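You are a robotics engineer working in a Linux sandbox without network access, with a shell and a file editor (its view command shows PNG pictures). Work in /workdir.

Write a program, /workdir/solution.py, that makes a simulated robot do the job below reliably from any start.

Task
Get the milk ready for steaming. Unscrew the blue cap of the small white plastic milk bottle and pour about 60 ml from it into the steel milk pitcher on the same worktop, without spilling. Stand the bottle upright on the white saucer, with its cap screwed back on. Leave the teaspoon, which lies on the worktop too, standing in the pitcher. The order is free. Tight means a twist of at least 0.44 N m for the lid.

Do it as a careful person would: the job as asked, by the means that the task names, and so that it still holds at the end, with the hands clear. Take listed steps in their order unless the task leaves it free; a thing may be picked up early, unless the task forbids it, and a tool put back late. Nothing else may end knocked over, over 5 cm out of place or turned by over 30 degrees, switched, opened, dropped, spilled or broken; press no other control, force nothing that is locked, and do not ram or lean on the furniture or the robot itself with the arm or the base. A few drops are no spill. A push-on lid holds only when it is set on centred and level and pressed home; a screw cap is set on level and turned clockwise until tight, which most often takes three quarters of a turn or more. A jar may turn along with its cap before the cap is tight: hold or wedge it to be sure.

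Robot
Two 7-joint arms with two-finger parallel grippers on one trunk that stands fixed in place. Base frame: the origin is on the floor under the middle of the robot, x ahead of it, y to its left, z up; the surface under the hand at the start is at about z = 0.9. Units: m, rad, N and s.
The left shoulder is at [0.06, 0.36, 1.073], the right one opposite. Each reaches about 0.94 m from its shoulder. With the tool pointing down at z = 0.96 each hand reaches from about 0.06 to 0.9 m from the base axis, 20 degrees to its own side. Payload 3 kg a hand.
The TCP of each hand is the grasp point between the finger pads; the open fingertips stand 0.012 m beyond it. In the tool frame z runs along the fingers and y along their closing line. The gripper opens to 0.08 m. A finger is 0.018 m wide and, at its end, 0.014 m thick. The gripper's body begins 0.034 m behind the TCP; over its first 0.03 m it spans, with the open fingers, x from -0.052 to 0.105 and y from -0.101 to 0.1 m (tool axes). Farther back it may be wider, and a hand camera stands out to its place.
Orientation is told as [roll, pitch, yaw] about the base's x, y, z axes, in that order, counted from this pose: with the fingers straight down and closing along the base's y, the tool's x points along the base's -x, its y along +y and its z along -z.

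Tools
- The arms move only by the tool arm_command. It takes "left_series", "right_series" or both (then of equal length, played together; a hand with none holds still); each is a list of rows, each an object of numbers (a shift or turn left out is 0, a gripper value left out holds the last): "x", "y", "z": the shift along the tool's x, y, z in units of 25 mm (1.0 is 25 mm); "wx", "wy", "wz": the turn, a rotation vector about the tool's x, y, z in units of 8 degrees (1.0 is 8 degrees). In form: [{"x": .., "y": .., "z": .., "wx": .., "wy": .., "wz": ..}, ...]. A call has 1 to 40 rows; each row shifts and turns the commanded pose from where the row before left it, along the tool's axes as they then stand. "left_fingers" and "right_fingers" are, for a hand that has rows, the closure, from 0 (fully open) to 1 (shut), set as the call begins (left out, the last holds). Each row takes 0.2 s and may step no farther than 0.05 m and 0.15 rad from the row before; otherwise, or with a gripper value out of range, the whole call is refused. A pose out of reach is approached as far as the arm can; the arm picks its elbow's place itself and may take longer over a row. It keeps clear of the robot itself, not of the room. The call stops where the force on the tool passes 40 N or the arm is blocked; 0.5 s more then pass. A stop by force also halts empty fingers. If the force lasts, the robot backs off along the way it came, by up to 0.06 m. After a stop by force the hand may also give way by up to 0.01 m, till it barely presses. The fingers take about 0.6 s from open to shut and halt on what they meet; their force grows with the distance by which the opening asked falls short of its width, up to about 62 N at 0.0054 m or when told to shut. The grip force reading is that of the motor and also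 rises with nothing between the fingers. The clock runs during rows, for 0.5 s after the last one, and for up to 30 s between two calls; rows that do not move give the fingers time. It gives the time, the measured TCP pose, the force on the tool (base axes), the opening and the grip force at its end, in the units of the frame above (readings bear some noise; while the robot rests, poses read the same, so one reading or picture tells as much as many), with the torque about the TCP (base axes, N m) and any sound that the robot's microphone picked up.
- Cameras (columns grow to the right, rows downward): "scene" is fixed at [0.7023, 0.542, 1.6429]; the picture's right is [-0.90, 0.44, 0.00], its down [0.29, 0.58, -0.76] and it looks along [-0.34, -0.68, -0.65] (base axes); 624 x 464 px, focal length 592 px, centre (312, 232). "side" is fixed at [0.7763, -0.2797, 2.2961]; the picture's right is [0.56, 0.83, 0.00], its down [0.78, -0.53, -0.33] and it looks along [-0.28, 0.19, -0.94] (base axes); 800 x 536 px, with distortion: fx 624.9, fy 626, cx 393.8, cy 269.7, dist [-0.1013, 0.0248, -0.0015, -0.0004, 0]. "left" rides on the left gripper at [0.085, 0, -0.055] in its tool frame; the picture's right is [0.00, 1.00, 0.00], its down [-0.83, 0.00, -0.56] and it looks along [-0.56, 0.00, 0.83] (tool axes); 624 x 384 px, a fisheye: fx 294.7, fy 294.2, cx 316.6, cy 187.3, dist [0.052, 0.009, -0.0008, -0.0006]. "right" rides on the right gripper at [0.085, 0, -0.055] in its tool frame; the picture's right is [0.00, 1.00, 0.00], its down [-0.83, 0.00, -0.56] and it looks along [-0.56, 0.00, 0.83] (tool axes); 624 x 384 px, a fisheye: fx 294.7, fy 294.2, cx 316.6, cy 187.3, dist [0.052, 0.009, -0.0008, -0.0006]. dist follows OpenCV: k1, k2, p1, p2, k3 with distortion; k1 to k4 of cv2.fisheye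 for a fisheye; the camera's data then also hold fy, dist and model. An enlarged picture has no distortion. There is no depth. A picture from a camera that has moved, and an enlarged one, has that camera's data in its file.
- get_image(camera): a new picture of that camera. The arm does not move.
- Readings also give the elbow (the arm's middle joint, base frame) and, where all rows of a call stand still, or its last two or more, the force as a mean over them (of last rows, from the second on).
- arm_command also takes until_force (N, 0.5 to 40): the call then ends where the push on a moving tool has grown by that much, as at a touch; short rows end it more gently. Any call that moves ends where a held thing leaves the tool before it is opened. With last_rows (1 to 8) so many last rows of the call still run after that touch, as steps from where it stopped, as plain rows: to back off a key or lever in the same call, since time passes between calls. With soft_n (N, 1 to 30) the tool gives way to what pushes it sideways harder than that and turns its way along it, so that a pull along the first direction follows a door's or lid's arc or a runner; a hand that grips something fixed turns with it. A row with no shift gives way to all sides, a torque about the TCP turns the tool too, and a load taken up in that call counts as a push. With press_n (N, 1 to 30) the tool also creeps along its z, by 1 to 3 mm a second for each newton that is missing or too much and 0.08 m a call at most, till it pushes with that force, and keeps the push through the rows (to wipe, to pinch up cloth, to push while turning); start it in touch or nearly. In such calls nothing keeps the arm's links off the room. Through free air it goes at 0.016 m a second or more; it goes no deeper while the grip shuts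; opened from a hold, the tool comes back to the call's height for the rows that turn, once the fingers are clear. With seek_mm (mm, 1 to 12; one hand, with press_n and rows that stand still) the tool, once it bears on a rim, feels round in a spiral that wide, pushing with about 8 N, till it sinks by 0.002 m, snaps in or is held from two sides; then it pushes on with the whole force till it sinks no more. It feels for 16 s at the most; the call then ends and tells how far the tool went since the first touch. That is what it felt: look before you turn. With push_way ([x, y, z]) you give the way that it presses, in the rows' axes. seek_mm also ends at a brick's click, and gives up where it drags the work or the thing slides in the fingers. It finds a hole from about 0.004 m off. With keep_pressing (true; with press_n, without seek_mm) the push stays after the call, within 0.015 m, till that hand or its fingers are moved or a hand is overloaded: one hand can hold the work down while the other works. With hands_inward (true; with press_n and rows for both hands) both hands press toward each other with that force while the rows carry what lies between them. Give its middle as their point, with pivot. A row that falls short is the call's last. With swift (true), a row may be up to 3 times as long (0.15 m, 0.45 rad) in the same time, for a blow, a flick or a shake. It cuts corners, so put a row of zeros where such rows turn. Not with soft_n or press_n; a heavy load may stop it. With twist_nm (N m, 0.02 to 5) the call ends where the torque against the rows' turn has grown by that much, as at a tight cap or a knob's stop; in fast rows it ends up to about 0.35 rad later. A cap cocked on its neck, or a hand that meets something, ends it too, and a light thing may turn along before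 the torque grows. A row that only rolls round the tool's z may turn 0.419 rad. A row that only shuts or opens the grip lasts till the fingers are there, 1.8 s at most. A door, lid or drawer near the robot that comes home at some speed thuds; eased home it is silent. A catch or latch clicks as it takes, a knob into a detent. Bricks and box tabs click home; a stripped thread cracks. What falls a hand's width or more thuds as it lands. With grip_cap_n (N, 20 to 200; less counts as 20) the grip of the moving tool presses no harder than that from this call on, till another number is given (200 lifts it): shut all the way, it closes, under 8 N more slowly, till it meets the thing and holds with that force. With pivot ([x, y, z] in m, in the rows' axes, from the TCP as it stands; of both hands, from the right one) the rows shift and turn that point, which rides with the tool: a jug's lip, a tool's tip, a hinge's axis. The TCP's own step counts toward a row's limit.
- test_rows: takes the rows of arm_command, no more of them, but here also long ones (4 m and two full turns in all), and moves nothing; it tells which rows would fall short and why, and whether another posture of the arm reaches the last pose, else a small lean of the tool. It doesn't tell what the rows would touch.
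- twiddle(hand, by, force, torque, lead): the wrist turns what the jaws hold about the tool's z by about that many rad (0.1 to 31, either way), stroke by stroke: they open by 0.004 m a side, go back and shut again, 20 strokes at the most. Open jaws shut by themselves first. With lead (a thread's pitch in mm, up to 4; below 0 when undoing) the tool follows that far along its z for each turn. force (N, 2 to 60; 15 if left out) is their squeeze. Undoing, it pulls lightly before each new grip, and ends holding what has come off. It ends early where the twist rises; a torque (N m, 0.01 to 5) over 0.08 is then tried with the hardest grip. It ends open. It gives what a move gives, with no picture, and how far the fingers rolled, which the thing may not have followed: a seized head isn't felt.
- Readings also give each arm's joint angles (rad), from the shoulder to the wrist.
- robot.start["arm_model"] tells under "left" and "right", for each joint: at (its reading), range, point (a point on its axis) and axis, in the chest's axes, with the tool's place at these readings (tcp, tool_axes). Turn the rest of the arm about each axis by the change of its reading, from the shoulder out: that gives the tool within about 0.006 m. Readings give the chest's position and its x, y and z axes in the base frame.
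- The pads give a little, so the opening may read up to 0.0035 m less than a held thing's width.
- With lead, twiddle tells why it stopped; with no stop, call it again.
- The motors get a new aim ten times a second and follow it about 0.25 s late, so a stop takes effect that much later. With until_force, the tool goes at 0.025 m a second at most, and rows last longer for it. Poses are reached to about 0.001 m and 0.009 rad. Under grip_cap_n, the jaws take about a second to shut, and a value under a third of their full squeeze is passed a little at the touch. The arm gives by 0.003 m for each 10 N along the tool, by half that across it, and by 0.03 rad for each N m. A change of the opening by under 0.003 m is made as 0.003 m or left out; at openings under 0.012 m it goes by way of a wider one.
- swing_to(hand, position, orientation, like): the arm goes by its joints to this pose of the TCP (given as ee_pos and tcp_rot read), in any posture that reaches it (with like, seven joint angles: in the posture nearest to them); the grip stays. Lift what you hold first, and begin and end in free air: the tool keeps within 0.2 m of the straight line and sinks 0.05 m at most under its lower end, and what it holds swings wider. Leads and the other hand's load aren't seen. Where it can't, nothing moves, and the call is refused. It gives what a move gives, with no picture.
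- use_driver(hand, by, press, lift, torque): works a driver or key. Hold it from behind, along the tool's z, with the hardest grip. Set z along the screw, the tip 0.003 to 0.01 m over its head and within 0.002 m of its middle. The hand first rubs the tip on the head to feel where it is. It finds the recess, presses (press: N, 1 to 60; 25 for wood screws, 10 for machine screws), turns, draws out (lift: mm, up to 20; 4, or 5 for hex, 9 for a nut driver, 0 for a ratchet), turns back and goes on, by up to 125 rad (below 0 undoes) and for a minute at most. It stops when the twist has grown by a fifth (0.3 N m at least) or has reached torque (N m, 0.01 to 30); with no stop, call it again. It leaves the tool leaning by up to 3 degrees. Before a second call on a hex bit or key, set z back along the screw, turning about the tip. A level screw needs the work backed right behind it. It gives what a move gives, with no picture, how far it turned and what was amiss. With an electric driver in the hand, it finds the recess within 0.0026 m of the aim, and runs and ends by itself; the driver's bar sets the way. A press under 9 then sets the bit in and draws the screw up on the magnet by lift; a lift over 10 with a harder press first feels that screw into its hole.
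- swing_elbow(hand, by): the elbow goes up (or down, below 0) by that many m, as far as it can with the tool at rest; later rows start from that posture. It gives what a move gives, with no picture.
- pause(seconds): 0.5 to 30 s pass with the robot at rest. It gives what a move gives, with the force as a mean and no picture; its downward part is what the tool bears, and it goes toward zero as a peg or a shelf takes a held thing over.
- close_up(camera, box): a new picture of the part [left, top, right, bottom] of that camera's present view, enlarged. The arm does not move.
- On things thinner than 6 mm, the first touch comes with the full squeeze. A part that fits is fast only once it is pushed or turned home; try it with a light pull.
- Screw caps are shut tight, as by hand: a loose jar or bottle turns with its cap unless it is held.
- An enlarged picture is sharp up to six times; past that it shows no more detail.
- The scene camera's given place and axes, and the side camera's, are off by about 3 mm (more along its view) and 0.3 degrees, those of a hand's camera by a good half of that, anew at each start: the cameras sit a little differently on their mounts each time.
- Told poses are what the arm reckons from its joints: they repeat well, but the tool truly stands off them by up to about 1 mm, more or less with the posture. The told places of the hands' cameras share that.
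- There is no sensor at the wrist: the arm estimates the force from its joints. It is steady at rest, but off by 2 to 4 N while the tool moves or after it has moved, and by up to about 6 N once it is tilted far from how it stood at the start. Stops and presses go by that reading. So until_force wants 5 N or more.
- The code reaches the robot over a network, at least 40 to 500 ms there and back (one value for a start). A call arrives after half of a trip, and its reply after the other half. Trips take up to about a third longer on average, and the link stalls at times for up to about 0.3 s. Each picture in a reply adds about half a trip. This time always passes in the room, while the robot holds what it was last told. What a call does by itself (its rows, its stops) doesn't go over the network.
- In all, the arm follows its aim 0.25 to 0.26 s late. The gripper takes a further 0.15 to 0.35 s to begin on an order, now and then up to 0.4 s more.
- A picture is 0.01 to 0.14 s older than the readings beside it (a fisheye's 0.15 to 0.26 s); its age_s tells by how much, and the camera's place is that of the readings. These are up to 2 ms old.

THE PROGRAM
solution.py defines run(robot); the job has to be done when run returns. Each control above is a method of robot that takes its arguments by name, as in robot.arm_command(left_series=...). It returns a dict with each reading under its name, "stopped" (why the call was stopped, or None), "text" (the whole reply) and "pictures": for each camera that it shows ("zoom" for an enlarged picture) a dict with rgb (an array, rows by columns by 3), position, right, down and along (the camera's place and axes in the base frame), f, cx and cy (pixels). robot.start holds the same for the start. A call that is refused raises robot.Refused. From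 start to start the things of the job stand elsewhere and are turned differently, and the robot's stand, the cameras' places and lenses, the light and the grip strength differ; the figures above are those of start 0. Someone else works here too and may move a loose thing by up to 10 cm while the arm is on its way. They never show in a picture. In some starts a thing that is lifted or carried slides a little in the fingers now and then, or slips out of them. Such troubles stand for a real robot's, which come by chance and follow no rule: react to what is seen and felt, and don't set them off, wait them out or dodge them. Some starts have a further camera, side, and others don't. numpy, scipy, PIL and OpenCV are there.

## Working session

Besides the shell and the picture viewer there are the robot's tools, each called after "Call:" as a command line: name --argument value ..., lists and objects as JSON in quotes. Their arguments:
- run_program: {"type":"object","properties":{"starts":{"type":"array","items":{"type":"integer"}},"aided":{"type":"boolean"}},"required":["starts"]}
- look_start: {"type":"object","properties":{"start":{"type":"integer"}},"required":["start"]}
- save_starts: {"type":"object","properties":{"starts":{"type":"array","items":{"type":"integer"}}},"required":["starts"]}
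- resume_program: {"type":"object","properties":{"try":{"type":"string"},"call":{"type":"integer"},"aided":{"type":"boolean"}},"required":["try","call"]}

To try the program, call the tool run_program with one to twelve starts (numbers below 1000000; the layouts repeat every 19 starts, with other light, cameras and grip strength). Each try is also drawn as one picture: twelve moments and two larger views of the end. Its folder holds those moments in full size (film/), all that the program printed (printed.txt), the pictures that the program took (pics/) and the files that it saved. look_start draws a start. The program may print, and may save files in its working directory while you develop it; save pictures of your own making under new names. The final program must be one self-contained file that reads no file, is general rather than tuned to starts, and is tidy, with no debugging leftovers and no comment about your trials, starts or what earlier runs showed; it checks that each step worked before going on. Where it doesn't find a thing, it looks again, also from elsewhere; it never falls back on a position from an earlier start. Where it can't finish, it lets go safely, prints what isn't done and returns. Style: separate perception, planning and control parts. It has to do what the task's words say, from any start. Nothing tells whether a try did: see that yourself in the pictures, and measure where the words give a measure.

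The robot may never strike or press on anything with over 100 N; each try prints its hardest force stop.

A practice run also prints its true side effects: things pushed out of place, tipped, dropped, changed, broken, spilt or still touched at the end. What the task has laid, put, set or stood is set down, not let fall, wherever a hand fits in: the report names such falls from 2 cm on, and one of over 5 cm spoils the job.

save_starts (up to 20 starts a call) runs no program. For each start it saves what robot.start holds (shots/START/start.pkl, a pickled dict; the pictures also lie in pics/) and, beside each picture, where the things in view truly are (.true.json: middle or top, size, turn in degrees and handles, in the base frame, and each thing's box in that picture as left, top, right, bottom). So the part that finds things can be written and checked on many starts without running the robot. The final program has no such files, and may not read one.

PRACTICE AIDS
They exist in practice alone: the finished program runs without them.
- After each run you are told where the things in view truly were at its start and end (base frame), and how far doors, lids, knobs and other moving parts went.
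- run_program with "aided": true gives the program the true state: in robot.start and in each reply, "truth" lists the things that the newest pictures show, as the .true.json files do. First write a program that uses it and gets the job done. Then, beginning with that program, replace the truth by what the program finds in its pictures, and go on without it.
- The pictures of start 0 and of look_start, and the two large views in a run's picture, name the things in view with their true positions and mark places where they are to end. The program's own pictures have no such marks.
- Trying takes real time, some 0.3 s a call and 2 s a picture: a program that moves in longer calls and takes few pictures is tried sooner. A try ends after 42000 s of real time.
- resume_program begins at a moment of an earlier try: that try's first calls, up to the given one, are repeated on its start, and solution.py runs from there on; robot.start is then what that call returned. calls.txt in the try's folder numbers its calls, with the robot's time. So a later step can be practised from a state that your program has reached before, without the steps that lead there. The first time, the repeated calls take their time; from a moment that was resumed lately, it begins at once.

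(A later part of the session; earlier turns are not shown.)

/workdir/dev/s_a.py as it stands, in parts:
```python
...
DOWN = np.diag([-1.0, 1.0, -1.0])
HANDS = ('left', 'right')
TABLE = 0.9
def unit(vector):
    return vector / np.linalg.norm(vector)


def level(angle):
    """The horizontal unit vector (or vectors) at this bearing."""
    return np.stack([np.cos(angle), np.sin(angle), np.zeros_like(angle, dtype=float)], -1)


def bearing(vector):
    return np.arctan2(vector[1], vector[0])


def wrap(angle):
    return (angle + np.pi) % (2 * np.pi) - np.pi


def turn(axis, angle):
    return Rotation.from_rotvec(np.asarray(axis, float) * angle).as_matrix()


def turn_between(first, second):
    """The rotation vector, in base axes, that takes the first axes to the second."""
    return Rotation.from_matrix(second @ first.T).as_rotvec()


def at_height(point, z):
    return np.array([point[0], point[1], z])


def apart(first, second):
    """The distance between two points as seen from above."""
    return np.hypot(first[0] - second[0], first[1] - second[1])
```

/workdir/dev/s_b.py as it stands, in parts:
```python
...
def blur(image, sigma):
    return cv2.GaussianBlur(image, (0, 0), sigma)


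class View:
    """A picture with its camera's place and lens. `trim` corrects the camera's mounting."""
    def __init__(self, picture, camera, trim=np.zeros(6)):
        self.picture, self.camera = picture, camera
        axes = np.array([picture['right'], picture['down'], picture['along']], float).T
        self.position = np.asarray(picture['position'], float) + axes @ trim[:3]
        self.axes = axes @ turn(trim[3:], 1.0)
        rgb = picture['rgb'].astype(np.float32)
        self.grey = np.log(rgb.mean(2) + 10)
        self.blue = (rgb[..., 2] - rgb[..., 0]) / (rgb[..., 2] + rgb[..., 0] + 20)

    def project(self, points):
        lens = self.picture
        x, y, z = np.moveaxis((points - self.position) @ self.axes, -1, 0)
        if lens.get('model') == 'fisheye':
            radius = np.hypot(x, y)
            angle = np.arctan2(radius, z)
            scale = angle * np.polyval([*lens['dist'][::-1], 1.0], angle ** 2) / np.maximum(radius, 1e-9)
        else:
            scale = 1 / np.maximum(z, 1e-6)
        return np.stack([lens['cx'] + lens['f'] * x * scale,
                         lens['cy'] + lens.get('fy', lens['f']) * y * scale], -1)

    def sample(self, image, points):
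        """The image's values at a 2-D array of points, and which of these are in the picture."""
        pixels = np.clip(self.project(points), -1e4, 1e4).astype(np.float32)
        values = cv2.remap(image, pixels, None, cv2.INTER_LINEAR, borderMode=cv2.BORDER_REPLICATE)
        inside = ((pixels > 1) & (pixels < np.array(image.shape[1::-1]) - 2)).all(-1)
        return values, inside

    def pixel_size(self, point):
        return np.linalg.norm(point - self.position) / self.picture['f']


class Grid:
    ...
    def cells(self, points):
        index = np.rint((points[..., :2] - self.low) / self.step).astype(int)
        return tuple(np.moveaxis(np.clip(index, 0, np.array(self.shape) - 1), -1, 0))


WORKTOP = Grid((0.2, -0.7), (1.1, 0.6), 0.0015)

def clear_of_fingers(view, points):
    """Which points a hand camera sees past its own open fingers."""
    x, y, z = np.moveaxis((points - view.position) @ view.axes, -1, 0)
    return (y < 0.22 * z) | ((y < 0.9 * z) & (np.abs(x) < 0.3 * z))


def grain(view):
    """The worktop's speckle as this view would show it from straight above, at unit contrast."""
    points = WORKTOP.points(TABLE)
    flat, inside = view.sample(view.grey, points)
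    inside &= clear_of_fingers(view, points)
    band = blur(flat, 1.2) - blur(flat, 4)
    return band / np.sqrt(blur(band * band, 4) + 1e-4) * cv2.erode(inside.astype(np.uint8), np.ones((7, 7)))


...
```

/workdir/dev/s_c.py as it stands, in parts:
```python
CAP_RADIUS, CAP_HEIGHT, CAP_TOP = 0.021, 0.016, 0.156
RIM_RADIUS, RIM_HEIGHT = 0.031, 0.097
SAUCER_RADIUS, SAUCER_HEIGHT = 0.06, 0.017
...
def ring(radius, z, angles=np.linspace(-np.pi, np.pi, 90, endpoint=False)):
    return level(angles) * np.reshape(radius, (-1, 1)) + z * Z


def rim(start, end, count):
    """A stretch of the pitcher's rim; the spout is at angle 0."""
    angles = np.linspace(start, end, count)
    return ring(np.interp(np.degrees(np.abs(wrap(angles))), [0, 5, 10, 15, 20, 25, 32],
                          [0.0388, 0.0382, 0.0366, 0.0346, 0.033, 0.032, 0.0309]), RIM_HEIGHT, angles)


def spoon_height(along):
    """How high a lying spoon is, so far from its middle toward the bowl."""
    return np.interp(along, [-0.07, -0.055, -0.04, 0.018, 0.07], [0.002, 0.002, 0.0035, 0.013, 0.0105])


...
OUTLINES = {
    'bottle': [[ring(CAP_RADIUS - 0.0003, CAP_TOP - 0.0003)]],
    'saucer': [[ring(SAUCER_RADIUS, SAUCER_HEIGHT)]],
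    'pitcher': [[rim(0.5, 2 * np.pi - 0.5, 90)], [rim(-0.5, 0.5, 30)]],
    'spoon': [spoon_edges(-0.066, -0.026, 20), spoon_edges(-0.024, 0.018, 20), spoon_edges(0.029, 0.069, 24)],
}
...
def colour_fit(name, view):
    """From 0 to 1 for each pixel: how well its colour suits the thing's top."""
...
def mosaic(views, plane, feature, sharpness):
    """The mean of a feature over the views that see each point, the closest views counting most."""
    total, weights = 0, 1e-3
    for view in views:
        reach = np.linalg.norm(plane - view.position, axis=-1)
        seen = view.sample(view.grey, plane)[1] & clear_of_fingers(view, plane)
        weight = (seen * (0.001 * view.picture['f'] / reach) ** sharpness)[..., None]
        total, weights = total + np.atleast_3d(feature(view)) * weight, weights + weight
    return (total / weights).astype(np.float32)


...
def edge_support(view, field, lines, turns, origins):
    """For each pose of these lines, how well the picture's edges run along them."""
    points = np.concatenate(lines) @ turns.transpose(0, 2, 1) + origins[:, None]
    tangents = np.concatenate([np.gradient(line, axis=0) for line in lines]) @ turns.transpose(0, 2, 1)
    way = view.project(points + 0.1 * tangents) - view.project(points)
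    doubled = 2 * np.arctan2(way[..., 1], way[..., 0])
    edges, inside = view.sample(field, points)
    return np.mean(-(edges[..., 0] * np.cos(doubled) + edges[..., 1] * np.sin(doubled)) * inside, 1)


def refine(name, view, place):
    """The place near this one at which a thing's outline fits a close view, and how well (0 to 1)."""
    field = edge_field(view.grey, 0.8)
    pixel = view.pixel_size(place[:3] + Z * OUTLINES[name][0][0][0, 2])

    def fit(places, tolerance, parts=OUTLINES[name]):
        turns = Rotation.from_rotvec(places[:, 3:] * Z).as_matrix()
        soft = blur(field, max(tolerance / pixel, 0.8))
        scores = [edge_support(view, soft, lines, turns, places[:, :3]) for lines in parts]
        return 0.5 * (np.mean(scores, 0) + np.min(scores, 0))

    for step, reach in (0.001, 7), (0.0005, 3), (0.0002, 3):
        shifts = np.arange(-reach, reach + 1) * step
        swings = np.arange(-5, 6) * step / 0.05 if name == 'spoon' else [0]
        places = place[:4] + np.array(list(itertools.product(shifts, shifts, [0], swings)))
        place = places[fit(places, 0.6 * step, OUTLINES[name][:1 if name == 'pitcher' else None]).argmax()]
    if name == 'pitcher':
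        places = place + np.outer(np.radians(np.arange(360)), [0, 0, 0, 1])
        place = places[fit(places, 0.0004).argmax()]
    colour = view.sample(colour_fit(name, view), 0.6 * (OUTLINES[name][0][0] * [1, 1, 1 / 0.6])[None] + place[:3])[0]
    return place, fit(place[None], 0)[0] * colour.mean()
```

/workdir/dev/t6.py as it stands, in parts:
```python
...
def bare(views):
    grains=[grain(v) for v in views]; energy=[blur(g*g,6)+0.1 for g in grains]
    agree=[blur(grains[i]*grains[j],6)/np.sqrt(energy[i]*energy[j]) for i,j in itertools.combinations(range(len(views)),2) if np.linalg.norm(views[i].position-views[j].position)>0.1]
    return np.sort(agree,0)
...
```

View /workdir/dev/out/a.png

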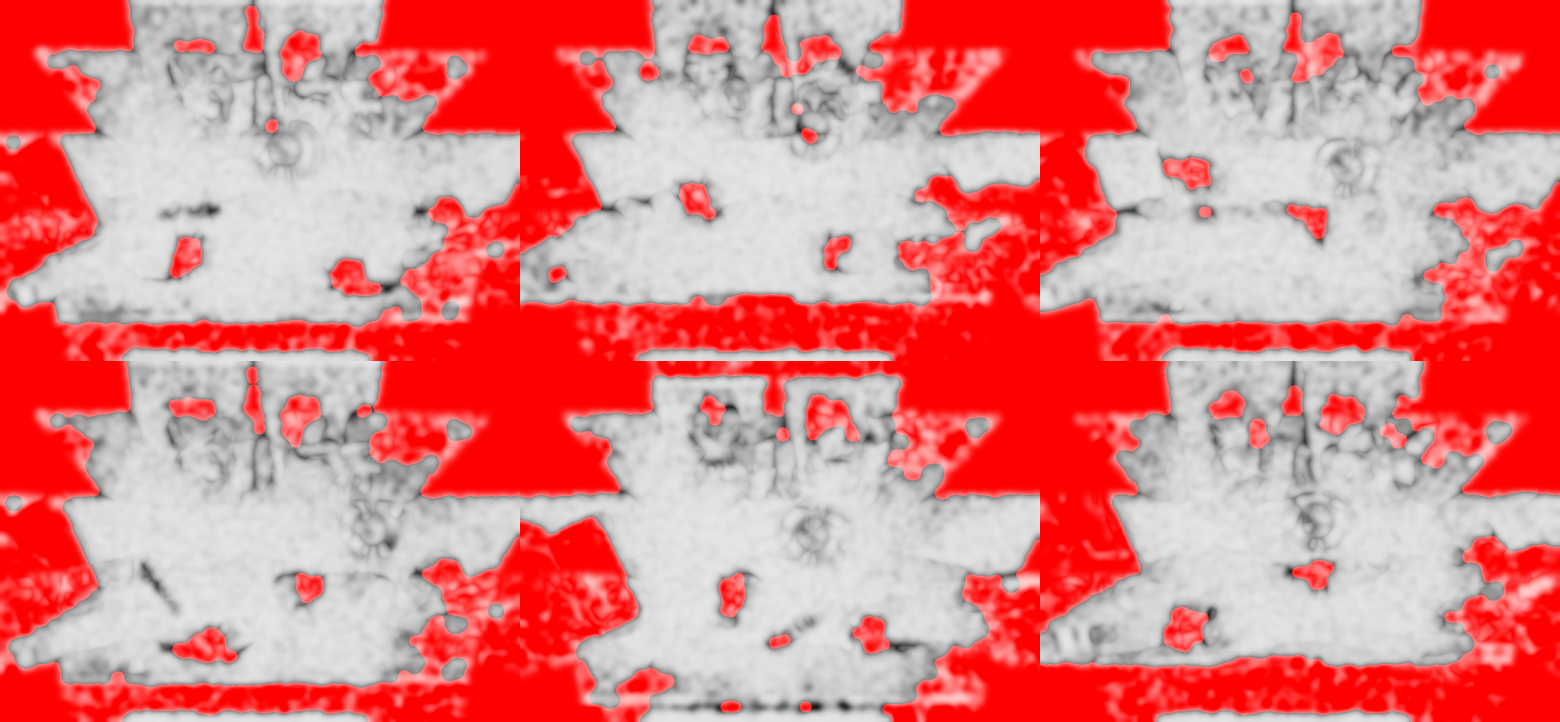

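```bash
cd /workdir/dev; python3 - <<'E'
s=open('s_a.py').read()
s=s.replace('''def turn_between(first, second):
    """The rotation vector, in base axes, that takes the first axes to the second."""
    return Rotation.from_matrix(second @ first.T).as_rotvec()


''','')
s+='''def pose_at(position, heading=0.0, pitch=0.0, roll=0.0):
    """A tool pose as six numbers that can be blended: position, heading and tilt.

    With no tilt the fingers point down and the camera looks along the heading; pitch swings the
    fingers that way too."""
    return np.r_[position, heading, roll, -pitch]


def axes_of(pose):
    return turn(Z, pose[3]) @ turn([pose[4], pose[5], 0], 1.0) @ DOWN


def pose_of(position, axes, heading_near):
    _, _, z, w = Rotation.from_matrix(axes @ DOWN).as_quat()
    heading = heading_near + wrap(2 * np.arctan2(z, w) - heading_near)
    return np.r_[position, heading, Rotation.from_matrix(turn(Z, -heading) @ axes @ DOWN).as_rotvec()[:2]]


def shifted(pose, shift):
    return pose + np.r_[shift, 0, 0, 0]


def to_base(pose, local):
    return pose[:3] + local @ axes_of(pose).T


def to_tool(pose, point):
    return (point - pose[:3]) @ axes_of(pose)


def steps_between(first, second, stride, swing):
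    change = second - first
    angle = abs(change[3]) + np.linalg.norm(change[4:])
    return max(1, int(np.ceil(max(np.linalg.norm(change[:3]) / stride, angle / swing))))


def balls_at(pose, balls):
    """Balls (x, y, z, radius) that ride with the tool, in the base frame."""
    return np.c_[to_base(pose, balls[:, :3]), balls[:, 3]]


def finger_balls(gap):
    return np.array([(0, side * (gap / 2 + out), z, radius) for side in (1, -1)
                     for out, z, radius in ((0.007, 0.004, 0.011), (0.009, -0.008, 0.012),
                                            (0.016, -0.02, 0.012), (0.02, -0.031, 0.012))])


HAND_BALLS = np.array(
    [(0, y, -0.056, 0.025) for y in np.linspace(-0.08, 0.08, 7)]
    + [(0, y, -0.088, 0.033) for y in np.linspace(-0.072, 0.072, 5)]
    + [(-0.035, 0, -0.07, 0.026), (0.055, 0, -0.09, 0.015), (0.092, 0, -0.066, 0.026),
       (0, 0.06, -0.125, 0.04), (0, -0.06, -0.125, 0.04), (0, 0, -0.14, 0.05), (0, 0, -0.2, 0.055)])


'''
open('s_a.py','w').write(s)
s=open('s_b.py').read()
s=s.replace('''        self.blue = (rgb[..., 2] - rgb[..., 0]) / (rgb[..., 2] + rgb[..., 0] + 20)
''','''        self.blue = (rgb[..., 2] - rgb[..., 0]) / (rgb[..., 2] + rgb[..., 0] + 20)
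        self.free = np.zeros(self.grey.shape, np.uint8)
        self.free[2:-2, 2:-2] = 1

    def hide(self, balls):
        """Leaves out the parts of the picture that these balls (x, y, z, radius) cover."""
        for ball in balls:
            way = ball[:3] - self.position
            reach = np.linalg.norm(way)
            if reach > 1.1 * ball[3] and way @ self.axes[:, 2] > ball[3] * (self.picture.get('model') != 'fisheye'):
                across = unit(np.cross(way, self.axes[:, 2] + 0.01 * self.axes[:, 0]))
                circle = level(np.arange(0, 2 * np.pi, 0.3))[:, :2] @ [across, np.cross(way / reach, across)]
                edge = self.project(ball[:3] + circle * ball[3] / np.sqrt(1 - (ball[3] / reach) ** 2))
                cv2.fillPoly(self.free, [np.clip(edge, -1e4, 1e4).astype(np.int32)], 0)
        return self
''')
s=s.replace('''        inside = ((pixels > 1) & (pixels < np.array(image.shape[1::-1]) - 2)).all(-1)
        return values, inside''','''        return values, cv2.remap(self.free, pixels, None, cv2.INTER_NEAREST) > 0''')
s=s.replace("and which of these are in the picture","and which of these are in sight")
a=s.index('def clear_of_fingers'); b=s.index('def grain')
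s=s[:a]+s[b:]
s=s.replace('''    points = WORKTOP.points(TABLE)
    flat, inside = view.sample(view.grey, points)
    inside &= clear_of_fingers(view, points)
''','''    flat, inside = view.sample(view.grey, WORKTOP.points(TABLE))
''')
s+='''def disc(radius):
    size = 2 * int(radius / WORKTOP.step) + 1
    return cv2.getStructuringElement(cv2.MORPH_ELLIPSE, (size, size))


def map_worktop(views, places):
    """Two maps of distances: to anything that isn't bare worktop, and to the clutter at its sides.

    The worktop is bare where two views from well apart show the same speckle."""
    grains = [grain(view) for view in views]
    power = [blur(image * image, 6) + 0.1 for image in grains]
    agreement = np.zeros(WORKTOP.shape, np.float32)
    for i, j in itertools.combinations(range(len(views)), 2):
        if np.linalg.norm(views[i].position - views[j].position) > 0.1:
            agreement = np.maximum(agreement, blur(grains[i] * grains[j], 6) / np.sqrt(power[i] * power[j]))
    taken = cv2.morphologyEx((agreement < 0.55).astype(np.uint8), cv2.MORPH_CLOSE, disc(0.018))
    taken = cv2.morphologyEx(taken, cv2.MORPH_OPEN, disc(0.013))
    for place in places:
        taken[np.linalg.norm(WORKTOP.xy - place[:2], axis=-1) < 0.07] = 0
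    central = np.abs(WORKTOP.xy[0, :, 1]) < 0.25
    deep = cv2.erode((taken[:, central].mean(1, keepdims=True) < 0.3).astype(np.uint8), np.ones((21, 1)),
                     borderValue=0)
    taken[:np.argmax(deep)] = 1
    _, labels = cv2.connectedComponents(taken * np.maximum.accumulate(deep))
    clutter = np.isin(labels, labels[:, [0, -1]]) & (labels > 0)
    return [cv2.distanceTransform(1 - mask.astype(np.uint8), cv2.DIST_L2, 5) * WORKTOP.step
            for mask in (taken, clutter)]


'''
open('s_b.py','w').write(s)
s=open('s_c.py').read()
s=s.replace("view.sample(view.grey, plane)[1] & clear_of_fingers(view, plane)","view.sample(view.grey, plane)[1]")
s=s.replace('''    return np.mean(-(edges[..., 0] * np.cos(doubled) + edges[..., 1] * np.sin(doubled)) * inside, 1)''','''    along = -(edges[..., 0] * np.cos(doubled) + edges[..., 1] * np.sin(doubled))
    return (along * inside).sum(1) / np.maximum(inside.sum(1), 0.5 * inside.shape[1])''')
s=s.replace('''    colour = view.sample(colour_fit(name, view), 0.6 * (OUTLINES[name][0][0] * [1, 1, 1 / 0.6])[None] + place[:3])[0]
    return place, fit(place[None], 0)[0] * colour.mean()
''','''    colour, seen = view.sample(colour_fit(name, view), place[:3] + OUTLINES[name][0][0][None] * [0.8, 0.8, 1])
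    return place, fit(place[None], 0)[0] * (colour * seen).sum() / max(seen.sum(), 1)
''')
s+='''def wall_radius(height):
    """The pitcher's inner radius at this height over the worktop."""
    return np.interp(height, [0.02, 0.048, 0.08, RIM_HEIGHT], [0.0405, 0.0368, 0.031, 0.0304])


def milk_below(height):
    """The ml that the pitcher holds up to this height, give or take a constant."""
    heights = np.linspace(0, height, 200)
    return np.mean(np.pi * wall_radius(heights) ** 2) * height * 1e6


def milk_level(view, pitcher, low, high):
    """The height, between two bounds, of the line where the milk meets the pitcher's far wall."""
    heights = np.arange(low - 0.002, high + 0.002, 0.0001)
    angles = bearing(pitcher[:3] - view.position) + np.radians(np.linspace(-60, 60, 120))
    wall = pitcher[:3] + level(angles) * wall_radius(heights)[:, None, None] + heights[:, None, None] * Z
    grey, seen = view.sample(view.grey, wall)
    sight = view.position - wall
    crossing = wall + sight * (pitcher[2] + RIM_HEIGHT - wall[..., 2:]) / sight[..., 2:]
    seen &= np.linalg.norm((crossing - pitcher[:3])[..., :2], axis=-1) < RIM_RADIUS - 0.003
    slope = np.gradient(cv2.GaussianBlur(grey, (0, 0), sigmaX=3, sigmaY=3), axis=0)
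    score = ((np.tanh(np.abs(slope) / 0.015) * seen).sum(1) / np.maximum(seen.sum(1), 30))[20:-20]
    return heights[20 + score.argmax()], score.max()


'''
open('s_c.py','w').write(s)
E
cat > s_d.py <<'E'
# ======================================================================================= planning

BOTTLE_HEIGHT, LIP_RADIUS = 0.153, 0.018
BOTTLE_PROFILE = ([0, 0.1, 0.112, 0.123, 0.133, 0.139, 0.14, BOTTLE_HEIGHT],
                  [0.036, 0.036, 0.033, 0.027, 0.021, 0.021, LIP_RADIUS, LIP_RADIUS])
CAP_GRASP = 0.151
CRUISE = 1.16
NO_LOAD = np.zeros((0, 4))
PARK = {'left': pose_at([0.42, 0.34, 1.38]), 'right': pose_at([0.42, -0.55, 1.37])}
STATION = pose_at([0.55, 0.0, 1.13], np.pi / 2, np.pi / 2)
LIP_IN_HAND = np.array([-0.092, 0, 0.0055])
SURVEY = [{'left': pose_at([x, 0.12, z], heading, pitch), 'right': pose_at([x, -0.22, z], -heading, pitch)}
          for x, z, heading, pitch in ((0.42, 1.27, 0, -0.35), (0.48, 1.28, 1.0, -0.2), (0.56, 1.24, 0, -0.25),
                                       (0.64, 1.25, -1.4, -0.3), (0.72, 1.19, 0, 0))]


def bottle_balls(lip, up):
    """Balls that cover a bottle with its mouth here and its axis along `up`."""
    return np.array([np.r_[lip - depth * up, radius] for depth, radius in (
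        (0.006, 0.025), (0.022, 0.028), (0.05, 0.039), (0.075, 0.039), (0.1, 0.039), (0.128, 0.045))])


def cylinders_of(name, place):
    """Upright cylinders (x, y, radius, top) that cover a thing."""
    parts = {'bottle': [(0, 0.037, 0.125), (0, 0.023, CAP_TOP)],
             'saucer': [(0, SAUCER_RADIUS, 0.018)],
             'pitcher': [(0, 0.042, 0.05), (0, 0.035, RIM_HEIGHT), (0.028, 0.012, RIM_HEIGHT),
                         (-0.046, 0.011, 0.095), (-0.066, 0.011, 0.09)],
             'spoon': [(along, 0.016, 0.014) for along in np.linspace(-0.056, 0.056, 5)]}[name]
    return [np.r_[(place[:3] + along * level(place[3]))[:2], radius, place[2] + top]
            for along, radius, top in parts]


class Room:
    """What is known of the worktop: where the four things are, and how much room there is."""

    def __init__(self, places, bare, open_space):
        self.places, self.bare, self.open_space = places, bare, open_space

    def clearance(self, balls, ignore=()):
        """The least distance from the balls to the things."""
        x, y, radius, top = np.array([part for name, place in self.places.items() if name not in ignore
                                      for part in cylinders_of(name, place)] + [(0, 0, 0, 0)]).T
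        sideways = np.maximum(np.hypot(balls[:, :1] - x, balls[:, 1:2] - y) - radius, 0)
        return (np.hypot(sideways, np.maximum(balls[:, 2:3] - top, 0)) - balls[:, 3:]).min()

    def crowding(self, balls):
        """A cost for coming near the clutter, whose height isn't known."""
        gap = self.open_space[WORKTOP.cells(balls)] - balls[:, 3]
        low = np.clip((1.26 - (balls[:, 2] - balls[:, 3])) / 0.12, 0, 1)
        return 12 * np.max(low * np.clip(1 - gap / 0.07, 0, None) ** 2)

    def free_spots(self, radius, ignore):
        """Bare spots in front of the robot with this much room around them."""
        spots = np.array(list(itertools.product(np.arange(0.42, 0.71, 0.04), np.arange(-0.24, 0.17, 0.04), [TABLE])))
        return [spot for spot in spots if self.bare[WORKTOP.cells(spot)] > radius
                and self.clearance(np.r_[spot, radius][None], ignore) > 0]


class Arm:
    """The kinematics of one arm."""

    def __init__(self, start, hand):
        model, chest = start['arm_model'][hand], np.array(start['chest axes']).T
        self.at = np.array(model['at'])
        self.low, self.high = np.array(model['range']).T
        self.points = np.array(model['point']) @ chest.T + start['chest position']
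        self.spindles = np.array([unit(chest @ axis) for axis in model['axis']])
        self.tcp = chest @ model['tcp'] + start['chest position']
        self.axes = Rotation.from_matrix(chest @ np.array(model['tool_axes']).T).as_matrix()
        self.shoulder = self.points[0]
        self.side = 1 if hand == 'left' else -1

    def forward(self, joints):
        turns = Rotation.from_rotvec(self.spindles * (joints - self.at)[:, None]).as_matrix()
        rotation, offset, points, spindles = np.eye(3), np.zeros(3), np.empty((7, 3)), np.empty((7, 3))
        for i in range(7):
            points[i], spindles[i] = rotation @ self.points[i] + offset, rotation @ self.spindles[i]
            rotation = rotation @ turns[i]
            offset = points[i] - rotation @ self.points[i]
        return rotation @ self.tcp + offset, rotation @ self.axes, points, spindles

    def inverse(self, pose, joints):
        """The joints near these that reach the pose, with the joints' places; None if there are none."""
        goal = axes_of(pose)
        for _ in range(12):
            tcp, axes, points, spindles = self.forward(joints)
            error = np.r_[pose[:3] - tcp, 0.3 * Rotation.from_matrix(goal @ axes.T).as_rotvec()]
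            if np.linalg.norm(error) < 0.001:
                return joints, points
            jacobian = np.vstack([np.cross(spindles, tcp - points).T, 0.3 * spindles.T])
            step = jacobian.T @ np.linalg.solve(jacobian @ jacobian.T + 2e-4 * np.eye(6), error)
            joints = np.clip(joints + step * min(1, 0.4 / np.abs(step).max()), self.low + 0.05, self.high - 0.05)
        return None

    def trace(self, joints, poses):
        """How strained the arm gets along these poses, and balls that cover its forearm on the way."""
        strain, balls = 0, []
        for pose in poses:
            solution = self.inverse(pose, joints)
            if solution is None:
                return None
            joints, points = solution
            margin = min((joints - self.low).min(), (self.high - joints).min(), joints[3] - 0.4)
            strain = max(strain, 3 * max(0, 1 - margin / 0.4) ** 2)
            balls += [np.r_[point, 0.065] for point in np.linspace(points[3], points[5], 6)]
        return strain, np.array(balls)

    def wound(self, pose):
        """The same pose, with its heading counted so that the wrist can turn to it."""
        middle = bearing(pose[:3] - self.shoulder) - self.side * np.pi / 4
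        return np.r_[pose[:3], middle + wrap(pose[3] - middle), pose[4:]]

    def stretch(self, pose):
        along = axes_of(pose)[:, 2]
        way = pose[:3] - 0.207 * along - self.shoulder
        return np.linalg.norm(way - 0.088 * unit(way - (way @ along) * along))

    def drawn_in(self, pose):
        """The pose, moved toward the shoulder as far as it takes to reach it with ease."""
        while self.stretch(pose) > 0.7 and apart(pose, self.shoulder) > 0.3:
            pose = shifted(pose, 0.005 * level(bearing(self.shoulder - pose[:3])))
        return pose

    def route(self, start, goal, height):
        """Poses that lead from one pose to another: up to this height, across and down."""
        if apart(start, goal) < 0.03 and np.abs(goal - start)[3:].max() < 0.3:
            return [goal]
        ends = [self.drawn_in(np.r_[at_height(pose, max(pose[2], height)), pose[3:]]) for pose in (start, goal)]
        return [ends[0]] * int(start[2] < height - 0.01) + [ends[1]] * int(goal[2] < height - 0.01) + [goal]


def densely(poses, stride=0.04, swing=0.2):
    return [poses[0]] + [pose for first, second in zip(poses, poses[1:])
                         for pose in np.linspace(first, second, steps_between(first, second, stride, swing) + 1)[1:]]


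class Option:
    """One way to do a step: the poses that a hand goes through, and what speaks against it."""

    def __init__(self, hand, poses, cost, load=NO_LOAD, gap=0.08, ignore=(), height=CRUISE, **details):
        self.hand, self.poses, self.cost = hand, poses, cost
        self.load, self.gap, self.ignore, self.height = load, gap, ignore, height
        self.__dict__.update(details)

    def balls(self, poses):
        own = np.vstack([HAND_BALLS, finger_balls(self.gap), self.load])
        return np.vstack([balls_at(pose, own) for pose in poses])


class Planner:
    """Chooses among the ways to do a step."""

    def __init__(self, start):
        self.arms = {hand: Arm(start, hand) for hand in HANDS}
        self.room = None

    def rank(self, options, state, avoid=NO_LOAD, enough=12):
        """The options that the arms can carry out from their present (pose, joints), best first."""
        rough = []
        for option in options:
            arm = self.arms[option.hand]
            if max(arm.stretch(pose) for pose in option.poses) > 0.716:
                continue
            unwind = arm.wound(option.poses[0]) - option.poses[0]
            option.poses = [pose + unwind for pose in option.poses]
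            balls = option.balls(densely(option.poses, 0.025))
            gap = self.room.clearance(balls, option.ignore)
            if len(avoid):
                reach = np.linalg.norm(balls[:, None, :3] - avoid[:, :3], axis=-1) - balls[:, 3:] - avoid[:, 3]
                gap = min(gap, reach.min() - 0.025)
            if gap > 0.002:
                option.cost += 6 * max(0, 1 - gap / 0.025) ** 2
                rough.append((option.cost + self.room.crowding(balls), option))
        ranked = []
        for least, option in sorted(rough, key=lambda entry: entry[0]):
            if len(ranked) >= enough and least > min(entry[0] for entry in ranked):
                break
            arm, (pose, joints) = self.arms[option.hand], state[option.hand]
            option.route = arm.route(pose, option.poses[0], option.height)
            path = densely([pose] + option.route + option.poses[1:])[1:]
            traced = arm.trace(joints, path)
            if traced is not None:
                strain, forearm = traced
                crowding = self.room.crowding(np.vstack([option.balls(path), forearm]))
                ranked.append((max(least, option.cost + crowding) + strain, option))
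        return [option for _, option in sorted(ranked, key=lambda entry: entry[0])]

    def facing(self, hand, point):
        return bearing(point[:3] - self.arms[hand].shoulder)

    # ---- the bottle, by its cap

    def cap_pitch(self, hand, *places):
        """The least pitch of the hand with which it reaches the cap at all these places, or None."""
        for pitch in 0, 0.25, 0.5:
            poses = [pose_at(at_height(place, place[2] + CAP_GRASP + 0.03), self.facing(hand, place), pitch)
                     for place in places]
            if max(self.arms[hand].stretch(pose) for pose in poses) < 0.707:
                return pitch
        return None

    def cap_grasps(self, hand, pitch):
        bottle = self.room.places['bottle']
        for swing in np.radians([0, 25, -25, 50, -50, 80, -80]):
            grasp = pose_at(bottle[:3] + CAP_GRASP * Z, self.facing(hand, bottle) + swing, pitch)
            hover = self.arms[hand].drawn_in(shifted(grasp, 0.09 * Z))
            yield Option(hand, [hover, shifted(grasp, 0.03 * Z), grasp], abs(swing), ignore=['bottle'])

    def bottle_settings(self, hand, foot_in_hand, pitch, spots):
        """Ways to stand the bottle that hangs in this hand with its foot on one of the (spot, cost)."""
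        for (spot, cost), swing in itertools.product(spots, np.radians([0, 30, -30, 60, -60])):
            end = pose_at(np.zeros(3), self.facing(hand, spot) + swing, pitch)
            end = shifted(end, spot - to_base(end, foot_in_hand))
            hover = self.arms[hand].drawn_in(shifted(end, 0.045 * Z))
            up = Z @ axes_of(end)
            yield Option(hand, [hover, shifted(end, 0.02 * Z), end], cost + abs(swing), gap=2 * CAP_RADIUS, spot=spot,
                         load=bottle_balls(foot_in_hand + BOTTLE_HEIGHT * up, up), ignore=['bottle', 'saucer'])

    def carrying_height(self, start, end):
        """The lowest tool height at which a hanging bottle clears everything between two places."""
        for foot in TABLE + 0.045, TABLE + 0.13:
            balls = np.array([np.r_[at_height(point, foot + rise), 0.037] for rise in (0.02, 0.06)
                              for point in np.linspace(start[:3], end[:3], 12)])
            if self.room.clearance(balls, ['bottle', 'saucer']) > 0.06:
                break
        return foot + CAP_GRASP

    # ---- pouring

    def pour_pose(self, lip_in_hand, heading, tilt):
        """The pose that tilts the bottle so far, with its lip as low over the pitcher as is safe."""
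        pitcher = self.room.places['pitcher']
        pose = pose_at(np.zeros(3), heading, np.pi / 2 - tilt)
        up = -axes_of(pose)[:, 0]
        spill = axes_of(pose)[:, 2] * LIP_RADIUS
        mouth = pitcher[:3] + RIM_HEIGHT * Z - 0.011 * level(heading) - spill
        walls = [ring(wall_radius(z) + 0.001, z) for z in np.arange(0.03, RIM_HEIGHT, 0.005)]
        handle = [(-x, y, 0.094) for x in np.arange(0.03, 0.078, 0.004) for y in (-0.008, 0, 0.008)]
        surface = pitcher[:3] + np.vstack(walls + [rim(-np.pi, np.pi, 120), handle]) @ turn(Z, pitcher[3]).T
        for rise in np.arange(0.016, 0.2, 0.001):
            way = surface - mouth - rise * Z
            height = way @ up + BOTTLE_HEIGHT
            radial = np.linalg.norm(np.cross(way, up), axis=1) - np.interp(height, *BOTTLE_PROFILE)
            if np.hypot(np.maximum(radial, 0), np.maximum(np.maximum(-height, height - BOTTLE_HEIGHT), 0)).min() > 0.006:
                break
        return shifted(pose, mouth + rise * Z - to_base(pose, lip_in_hand)), rise

    def pours(self, lip_in_hand):
        pitcher = self.room.places['pitcher']
        for swing in np.radians(np.arange(10, 111, 10)):
            heading = self.facing('right', pitcher) + swing
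            poses, rises = zip(*[self.pour_pose(lip_in_hand, heading, tilt) for tilt in np.radians([20, 40, 60, 80])])
            entry = pose_at(at_height(poses[0], STATION[2]), heading, np.pi / 2 - 0.15)
            yield Option('right', [entry, *poses], abs(swing - 1.0) + 200 * rises[2], gap=0.072,
                         ignore=['bottle', 'spoon'], height=STATION[2], heading=heading)

    def lookouts(self, pour_heading):
        """Poses of the left hand from which its camera sees the milk meet the pitcher's wall."""
        pitcher = self.room.places['pitcher']
        for side, slope, reach in itertools.product(np.radians(np.arange(-105, 106, 15)), np.radians([52, 60]),
                                                    (0.27, 0.32)):
            way = level(pour_heading + side)
            eye = pitcher[:3] + 0.07 * Z + reach * (np.cos(slope) * way + np.sin(slope) * Z)
            pose = pose_at(np.zeros(3), bearing(-way), np.radians(68) - slope)
            spout = max(0, 1 - abs(wrap(bearing(-way) - pitcher[3])) / 1.0)
            cost = abs(abs(side) - 1.1) + spout + 4 * slope + 5 * reach
            yield Option('left', [shifted(pose, eye - to_base(pose, np.array([0.085, 0, -0.055])))], cost,
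                         gap=2 * CAP_RADIUS, ignore=['bottle'], height=1.26)

    # ---- the spoon

    def spoon_grasps(self, hands, for_standing):
        """Pinches of the handle. For standing the spoon, the hand leans well back over its end."""
        spoon = self.room.places['spoon']
        if for_standing:
            ways = itertools.product([-0.032], [np.pi], np.radians([-35, -42, -28]), [0], np.radians([0, 15, -15, 30, -30]))
        else:
            ways = itertools.product([-0.02, -0.005, 0.01], [0, np.pi], np.radians([0, 15, -15, 30, -30]),
                                     np.radians([0, 10, -10, 20, -20]), np.radians([0, 20, -20, 40, -40]))
        for hand, (along, flip, pitch, roll, skew) in itertools.product(hands, list(ways)):
            gap = 0.022 + 0.03 * abs(np.tan(skew))
            grasp = pose_at(np.zeros(3), spoon[3] + flip + skew, pitch, roll)
            tips = to_base(grasp, np.array(list(itertools.product((-0.009, 0.009), (-gap / 2 - 0.014, gap / 2 + 0.014), [0.012]))))
            pinch = to_base(grasp, np.array([0.009 * np.sign(pitch), 0, 0.012]))
            lift = 0.001 - tips[:, 2].min()
            if pinch[2] + lift > spoon_height(along) - 0.002:
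                continue
            grasp = shifted(grasp, spoon[:3] + along * level(spoon[3]) - at_height(pinch, -lift))
            if (balls_at(grasp, HAND_BALLS) @ [0, 0, 1, -1]).min() < TABLE + 0.002:
                continue
            hover = self.arms[hand].drawn_in(shifted(grasp, 0.14 * Z))
            cost = 3 * abs(skew) + 4 * abs(roll) + 2 * abs(pitch + 0.61 * for_standing) + 10 * abs(along + 0.005)
            yield Option(hand, [hover, shifted(grasp, 0.02 * Z), grasp], cost, gap=gap, ignore=['spoon'],
                         skew=skew, along=along)

    def spoon_standings(self, hand, tip_in_hand, way_in_hand):
        """Ways to stand the held spoon on the pitcher's floor; `way_in_hand` points to its tip."""
        pitcher, lean = self.room.places['pitcher'], np.radians(12)
        pitch = np.pi / 2 - np.arctan2(way_in_hand[2], way_in_hand[0]) - lean
        for swing in np.radians(np.arange(-180, 180, 20)):
            end = pose_at(np.zeros(3), self.facing(hand, pitcher) + swing, pitch)
            tip = pitcher[:3] + 0.005 * Z - 0.02 * level(end[3])
            end = shifted(end, tip - to_base(end, tip_in_hand))
            way = axes_of(end) @ way_in_hand
            yield Option(hand, [shifted(end, -0.125 * way), shifted(end, -0.012 * way), end], 0.3 * abs(swing),
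                         gap=0.014, ignore=['spoon'], way=way)


E
cat > s_e.py <<'E'
# ======================================================================================== control

class Trouble(Exception):
    """A step didn't work."""


class Body:
    """Moves the robot's arms, fingers and cameras, and keeps its latest readings."""

    def __init__(self, robot):
        self.robot, self.readings = robot, robot.start
        self.heading = dict.fromkeys(HANDS, 0.0)
        self.trim = dict.fromkeys(HANDS, np.zeros(6))
        self.load = dict.fromkeys(HANDS, NO_LOAD)

    def call(self, control, **arguments):
        reply = getattr(self.robot, control)(**arguments)
        if 'left_ee_pos' in reply:
            self.readings = reply
        return reply

    def pose(self, hand):
        axes = Rotation.from_euler('xyz', self.readings[hand + '_tcp_rot']).as_matrix() @ DOWN
        return pose_of(self.readings[hand + '_ee_pos'], axes, self.heading[hand])

    def state(self):
        return {hand: (self.pose(hand), np.array(self.readings[hand + '_joint angles'])) for hand in HANDS}

    def gap(self, hand):
        return self.readings[hand + '_finger_gap']

    def balls(self, hand):
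        return balls_at(self.pose(hand), np.vstack([HAND_BALLS, finger_balls(self.gap(hand)), self.load[hand]]))

    def rows(self, hand, poses):
        rows = []
        for first, second in zip([self.pose(hand)] + poses, poses):
            axes = axes_of(first)
            shift = (second - first)[:3] @ axes / 0.025
            swing = Rotation.from_matrix(axes.T @ axes_of(second)).as_rotvec() / np.radians(8)
            rows.append(dict(zip(('x', 'y', 'z', 'wx', 'wy', 'wz'), map(float, [*shift, *swing]))))
        return rows

    def can_follow(self, hand, poses):
        """Whether the robot itself finds that the hand can go through these poses."""
        path = densely([self.pose(hand)] + poses, 0.3, 0.7)[1:]
        try:
            reply = self.call('test_rows', **{hand + '_series': self.rows(hand, path)})
        except self.robot.Refused:
            return False
        return 'would fall short' not in reply['text']

    def play(self, paths, **options):
        """Takes the hands through equally long lists of poses, a row each; tells why they stopped."""
        count = len(next(iter(paths.values())))
        for first in range(0, count, 40):
            parts = {hand: path[first:first + 40] for hand, path in paths.items()}
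            reply = self.call('arm_command', **options,
                              **{hand + '_series': self.rows(hand, part) for hand, part in parts.items()})
            self.heading.update({hand: part[-1][3] for hand, part in parts.items()})
            if reply['stopped']:
                return reply['stopped']
        return None

    def eased(self, hand, poses, pace, count=None):
        """Poses for the rows that lead through these, gently starting and stopping at each."""
        path = []
        for first, second in zip([self.pose(hand)] + poses, poses):
            rows = count or steps_between(first, second, 0.031 * pace, 0.093 * pace) + 1
            path += [first + (second - first) * (1 - np.cos(np.pi * k / rows)) / 2 for k in range(1, rows + 1)]
        return path

    def move(self, hand, *poses, pace=1.0):
        stopped = self.play({hand: self.eased(hand, list(poses), pace) + [poses[-1]]})
        miss = self.pose(hand) - poses[-1]
        if stopped or np.linalg.norm(miss[:3]) > 0.006 or np.linalg.norm(miss[3:]) > 0.06:
            raise Trouble(f'the {hand} hand did not get where it was sent ({stopped or "it fell short"})')

    def move_both(self, goals):
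        count = max(len(self.eased(hand, [goal], 1.0)) for hand, goal in goals.items())
        stopped = self.play({hand: self.eased(hand, [goal], 1.0, count) + [goal] for hand, goal in goals.items()})
        if stopped:
            raise Trouble(f'the hands were stopped ({stopped})')

    def touch(self, hand, goal, force=6.0):
        """Moves slowly toward a pose until the hand meets something; tells whether it did."""
        start = self.pose(hand)
        path = list(np.linspace(start, goal, steps_between(start, goal, 0.002, 0.05) + 1)[1:])
        return bool(self.play({hand: path}, until_force=force))

    def fingers(self, hand, gap, force=200, rows=5):
        self.call('arm_command', **{hand + '_series': [{'x': 0}] * rows, hand + '_fingers': 1 - gap / 0.08},
                  grip_cap_n=force)
        return self.gap(hand)

    def grip(self, hand, force):
        return self.fingers(hand, 0, force, 9)

    def seen(self, picture, hand):
        view = View(picture, hand, self.trim[hand])
        own = np.vstack([HAND_BALLS[:7], finger_balls(self.gap(hand)), self.load[hand]])
        other = HANDS[hand == 'left']
        return view.hide(np.vstack([balls_at(self.pose(hand), own), self.balls(other)]))

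    def look(self, hand):
        return self.seen(self.call('get_image', camera=hand)['pictures'][hand], hand)

    def zoom(self, wide, point, radius):
        """An enlarged picture of what lies around a point in a hand's wide view; None if out of sight."""
        middle, half = wide.project(point), radius / wide.pixel_size(point)
        size = np.array(wide.grey.shape[::-1])
        if ((middle < 0.3 * half) | (middle > size - 0.3 * half)).any():
            return None
        return self.zoom_box(wide.camera, np.r_[np.maximum(middle - half, 0), np.minimum(middle + half, size)])

    def zoom_box(self, hand, box):
        return self.seen(self.call('close_up', camera=hand, box=[int(edge) for edge in box])['pictures']['zoom'], hand)


E
```

```text
(no output)
```

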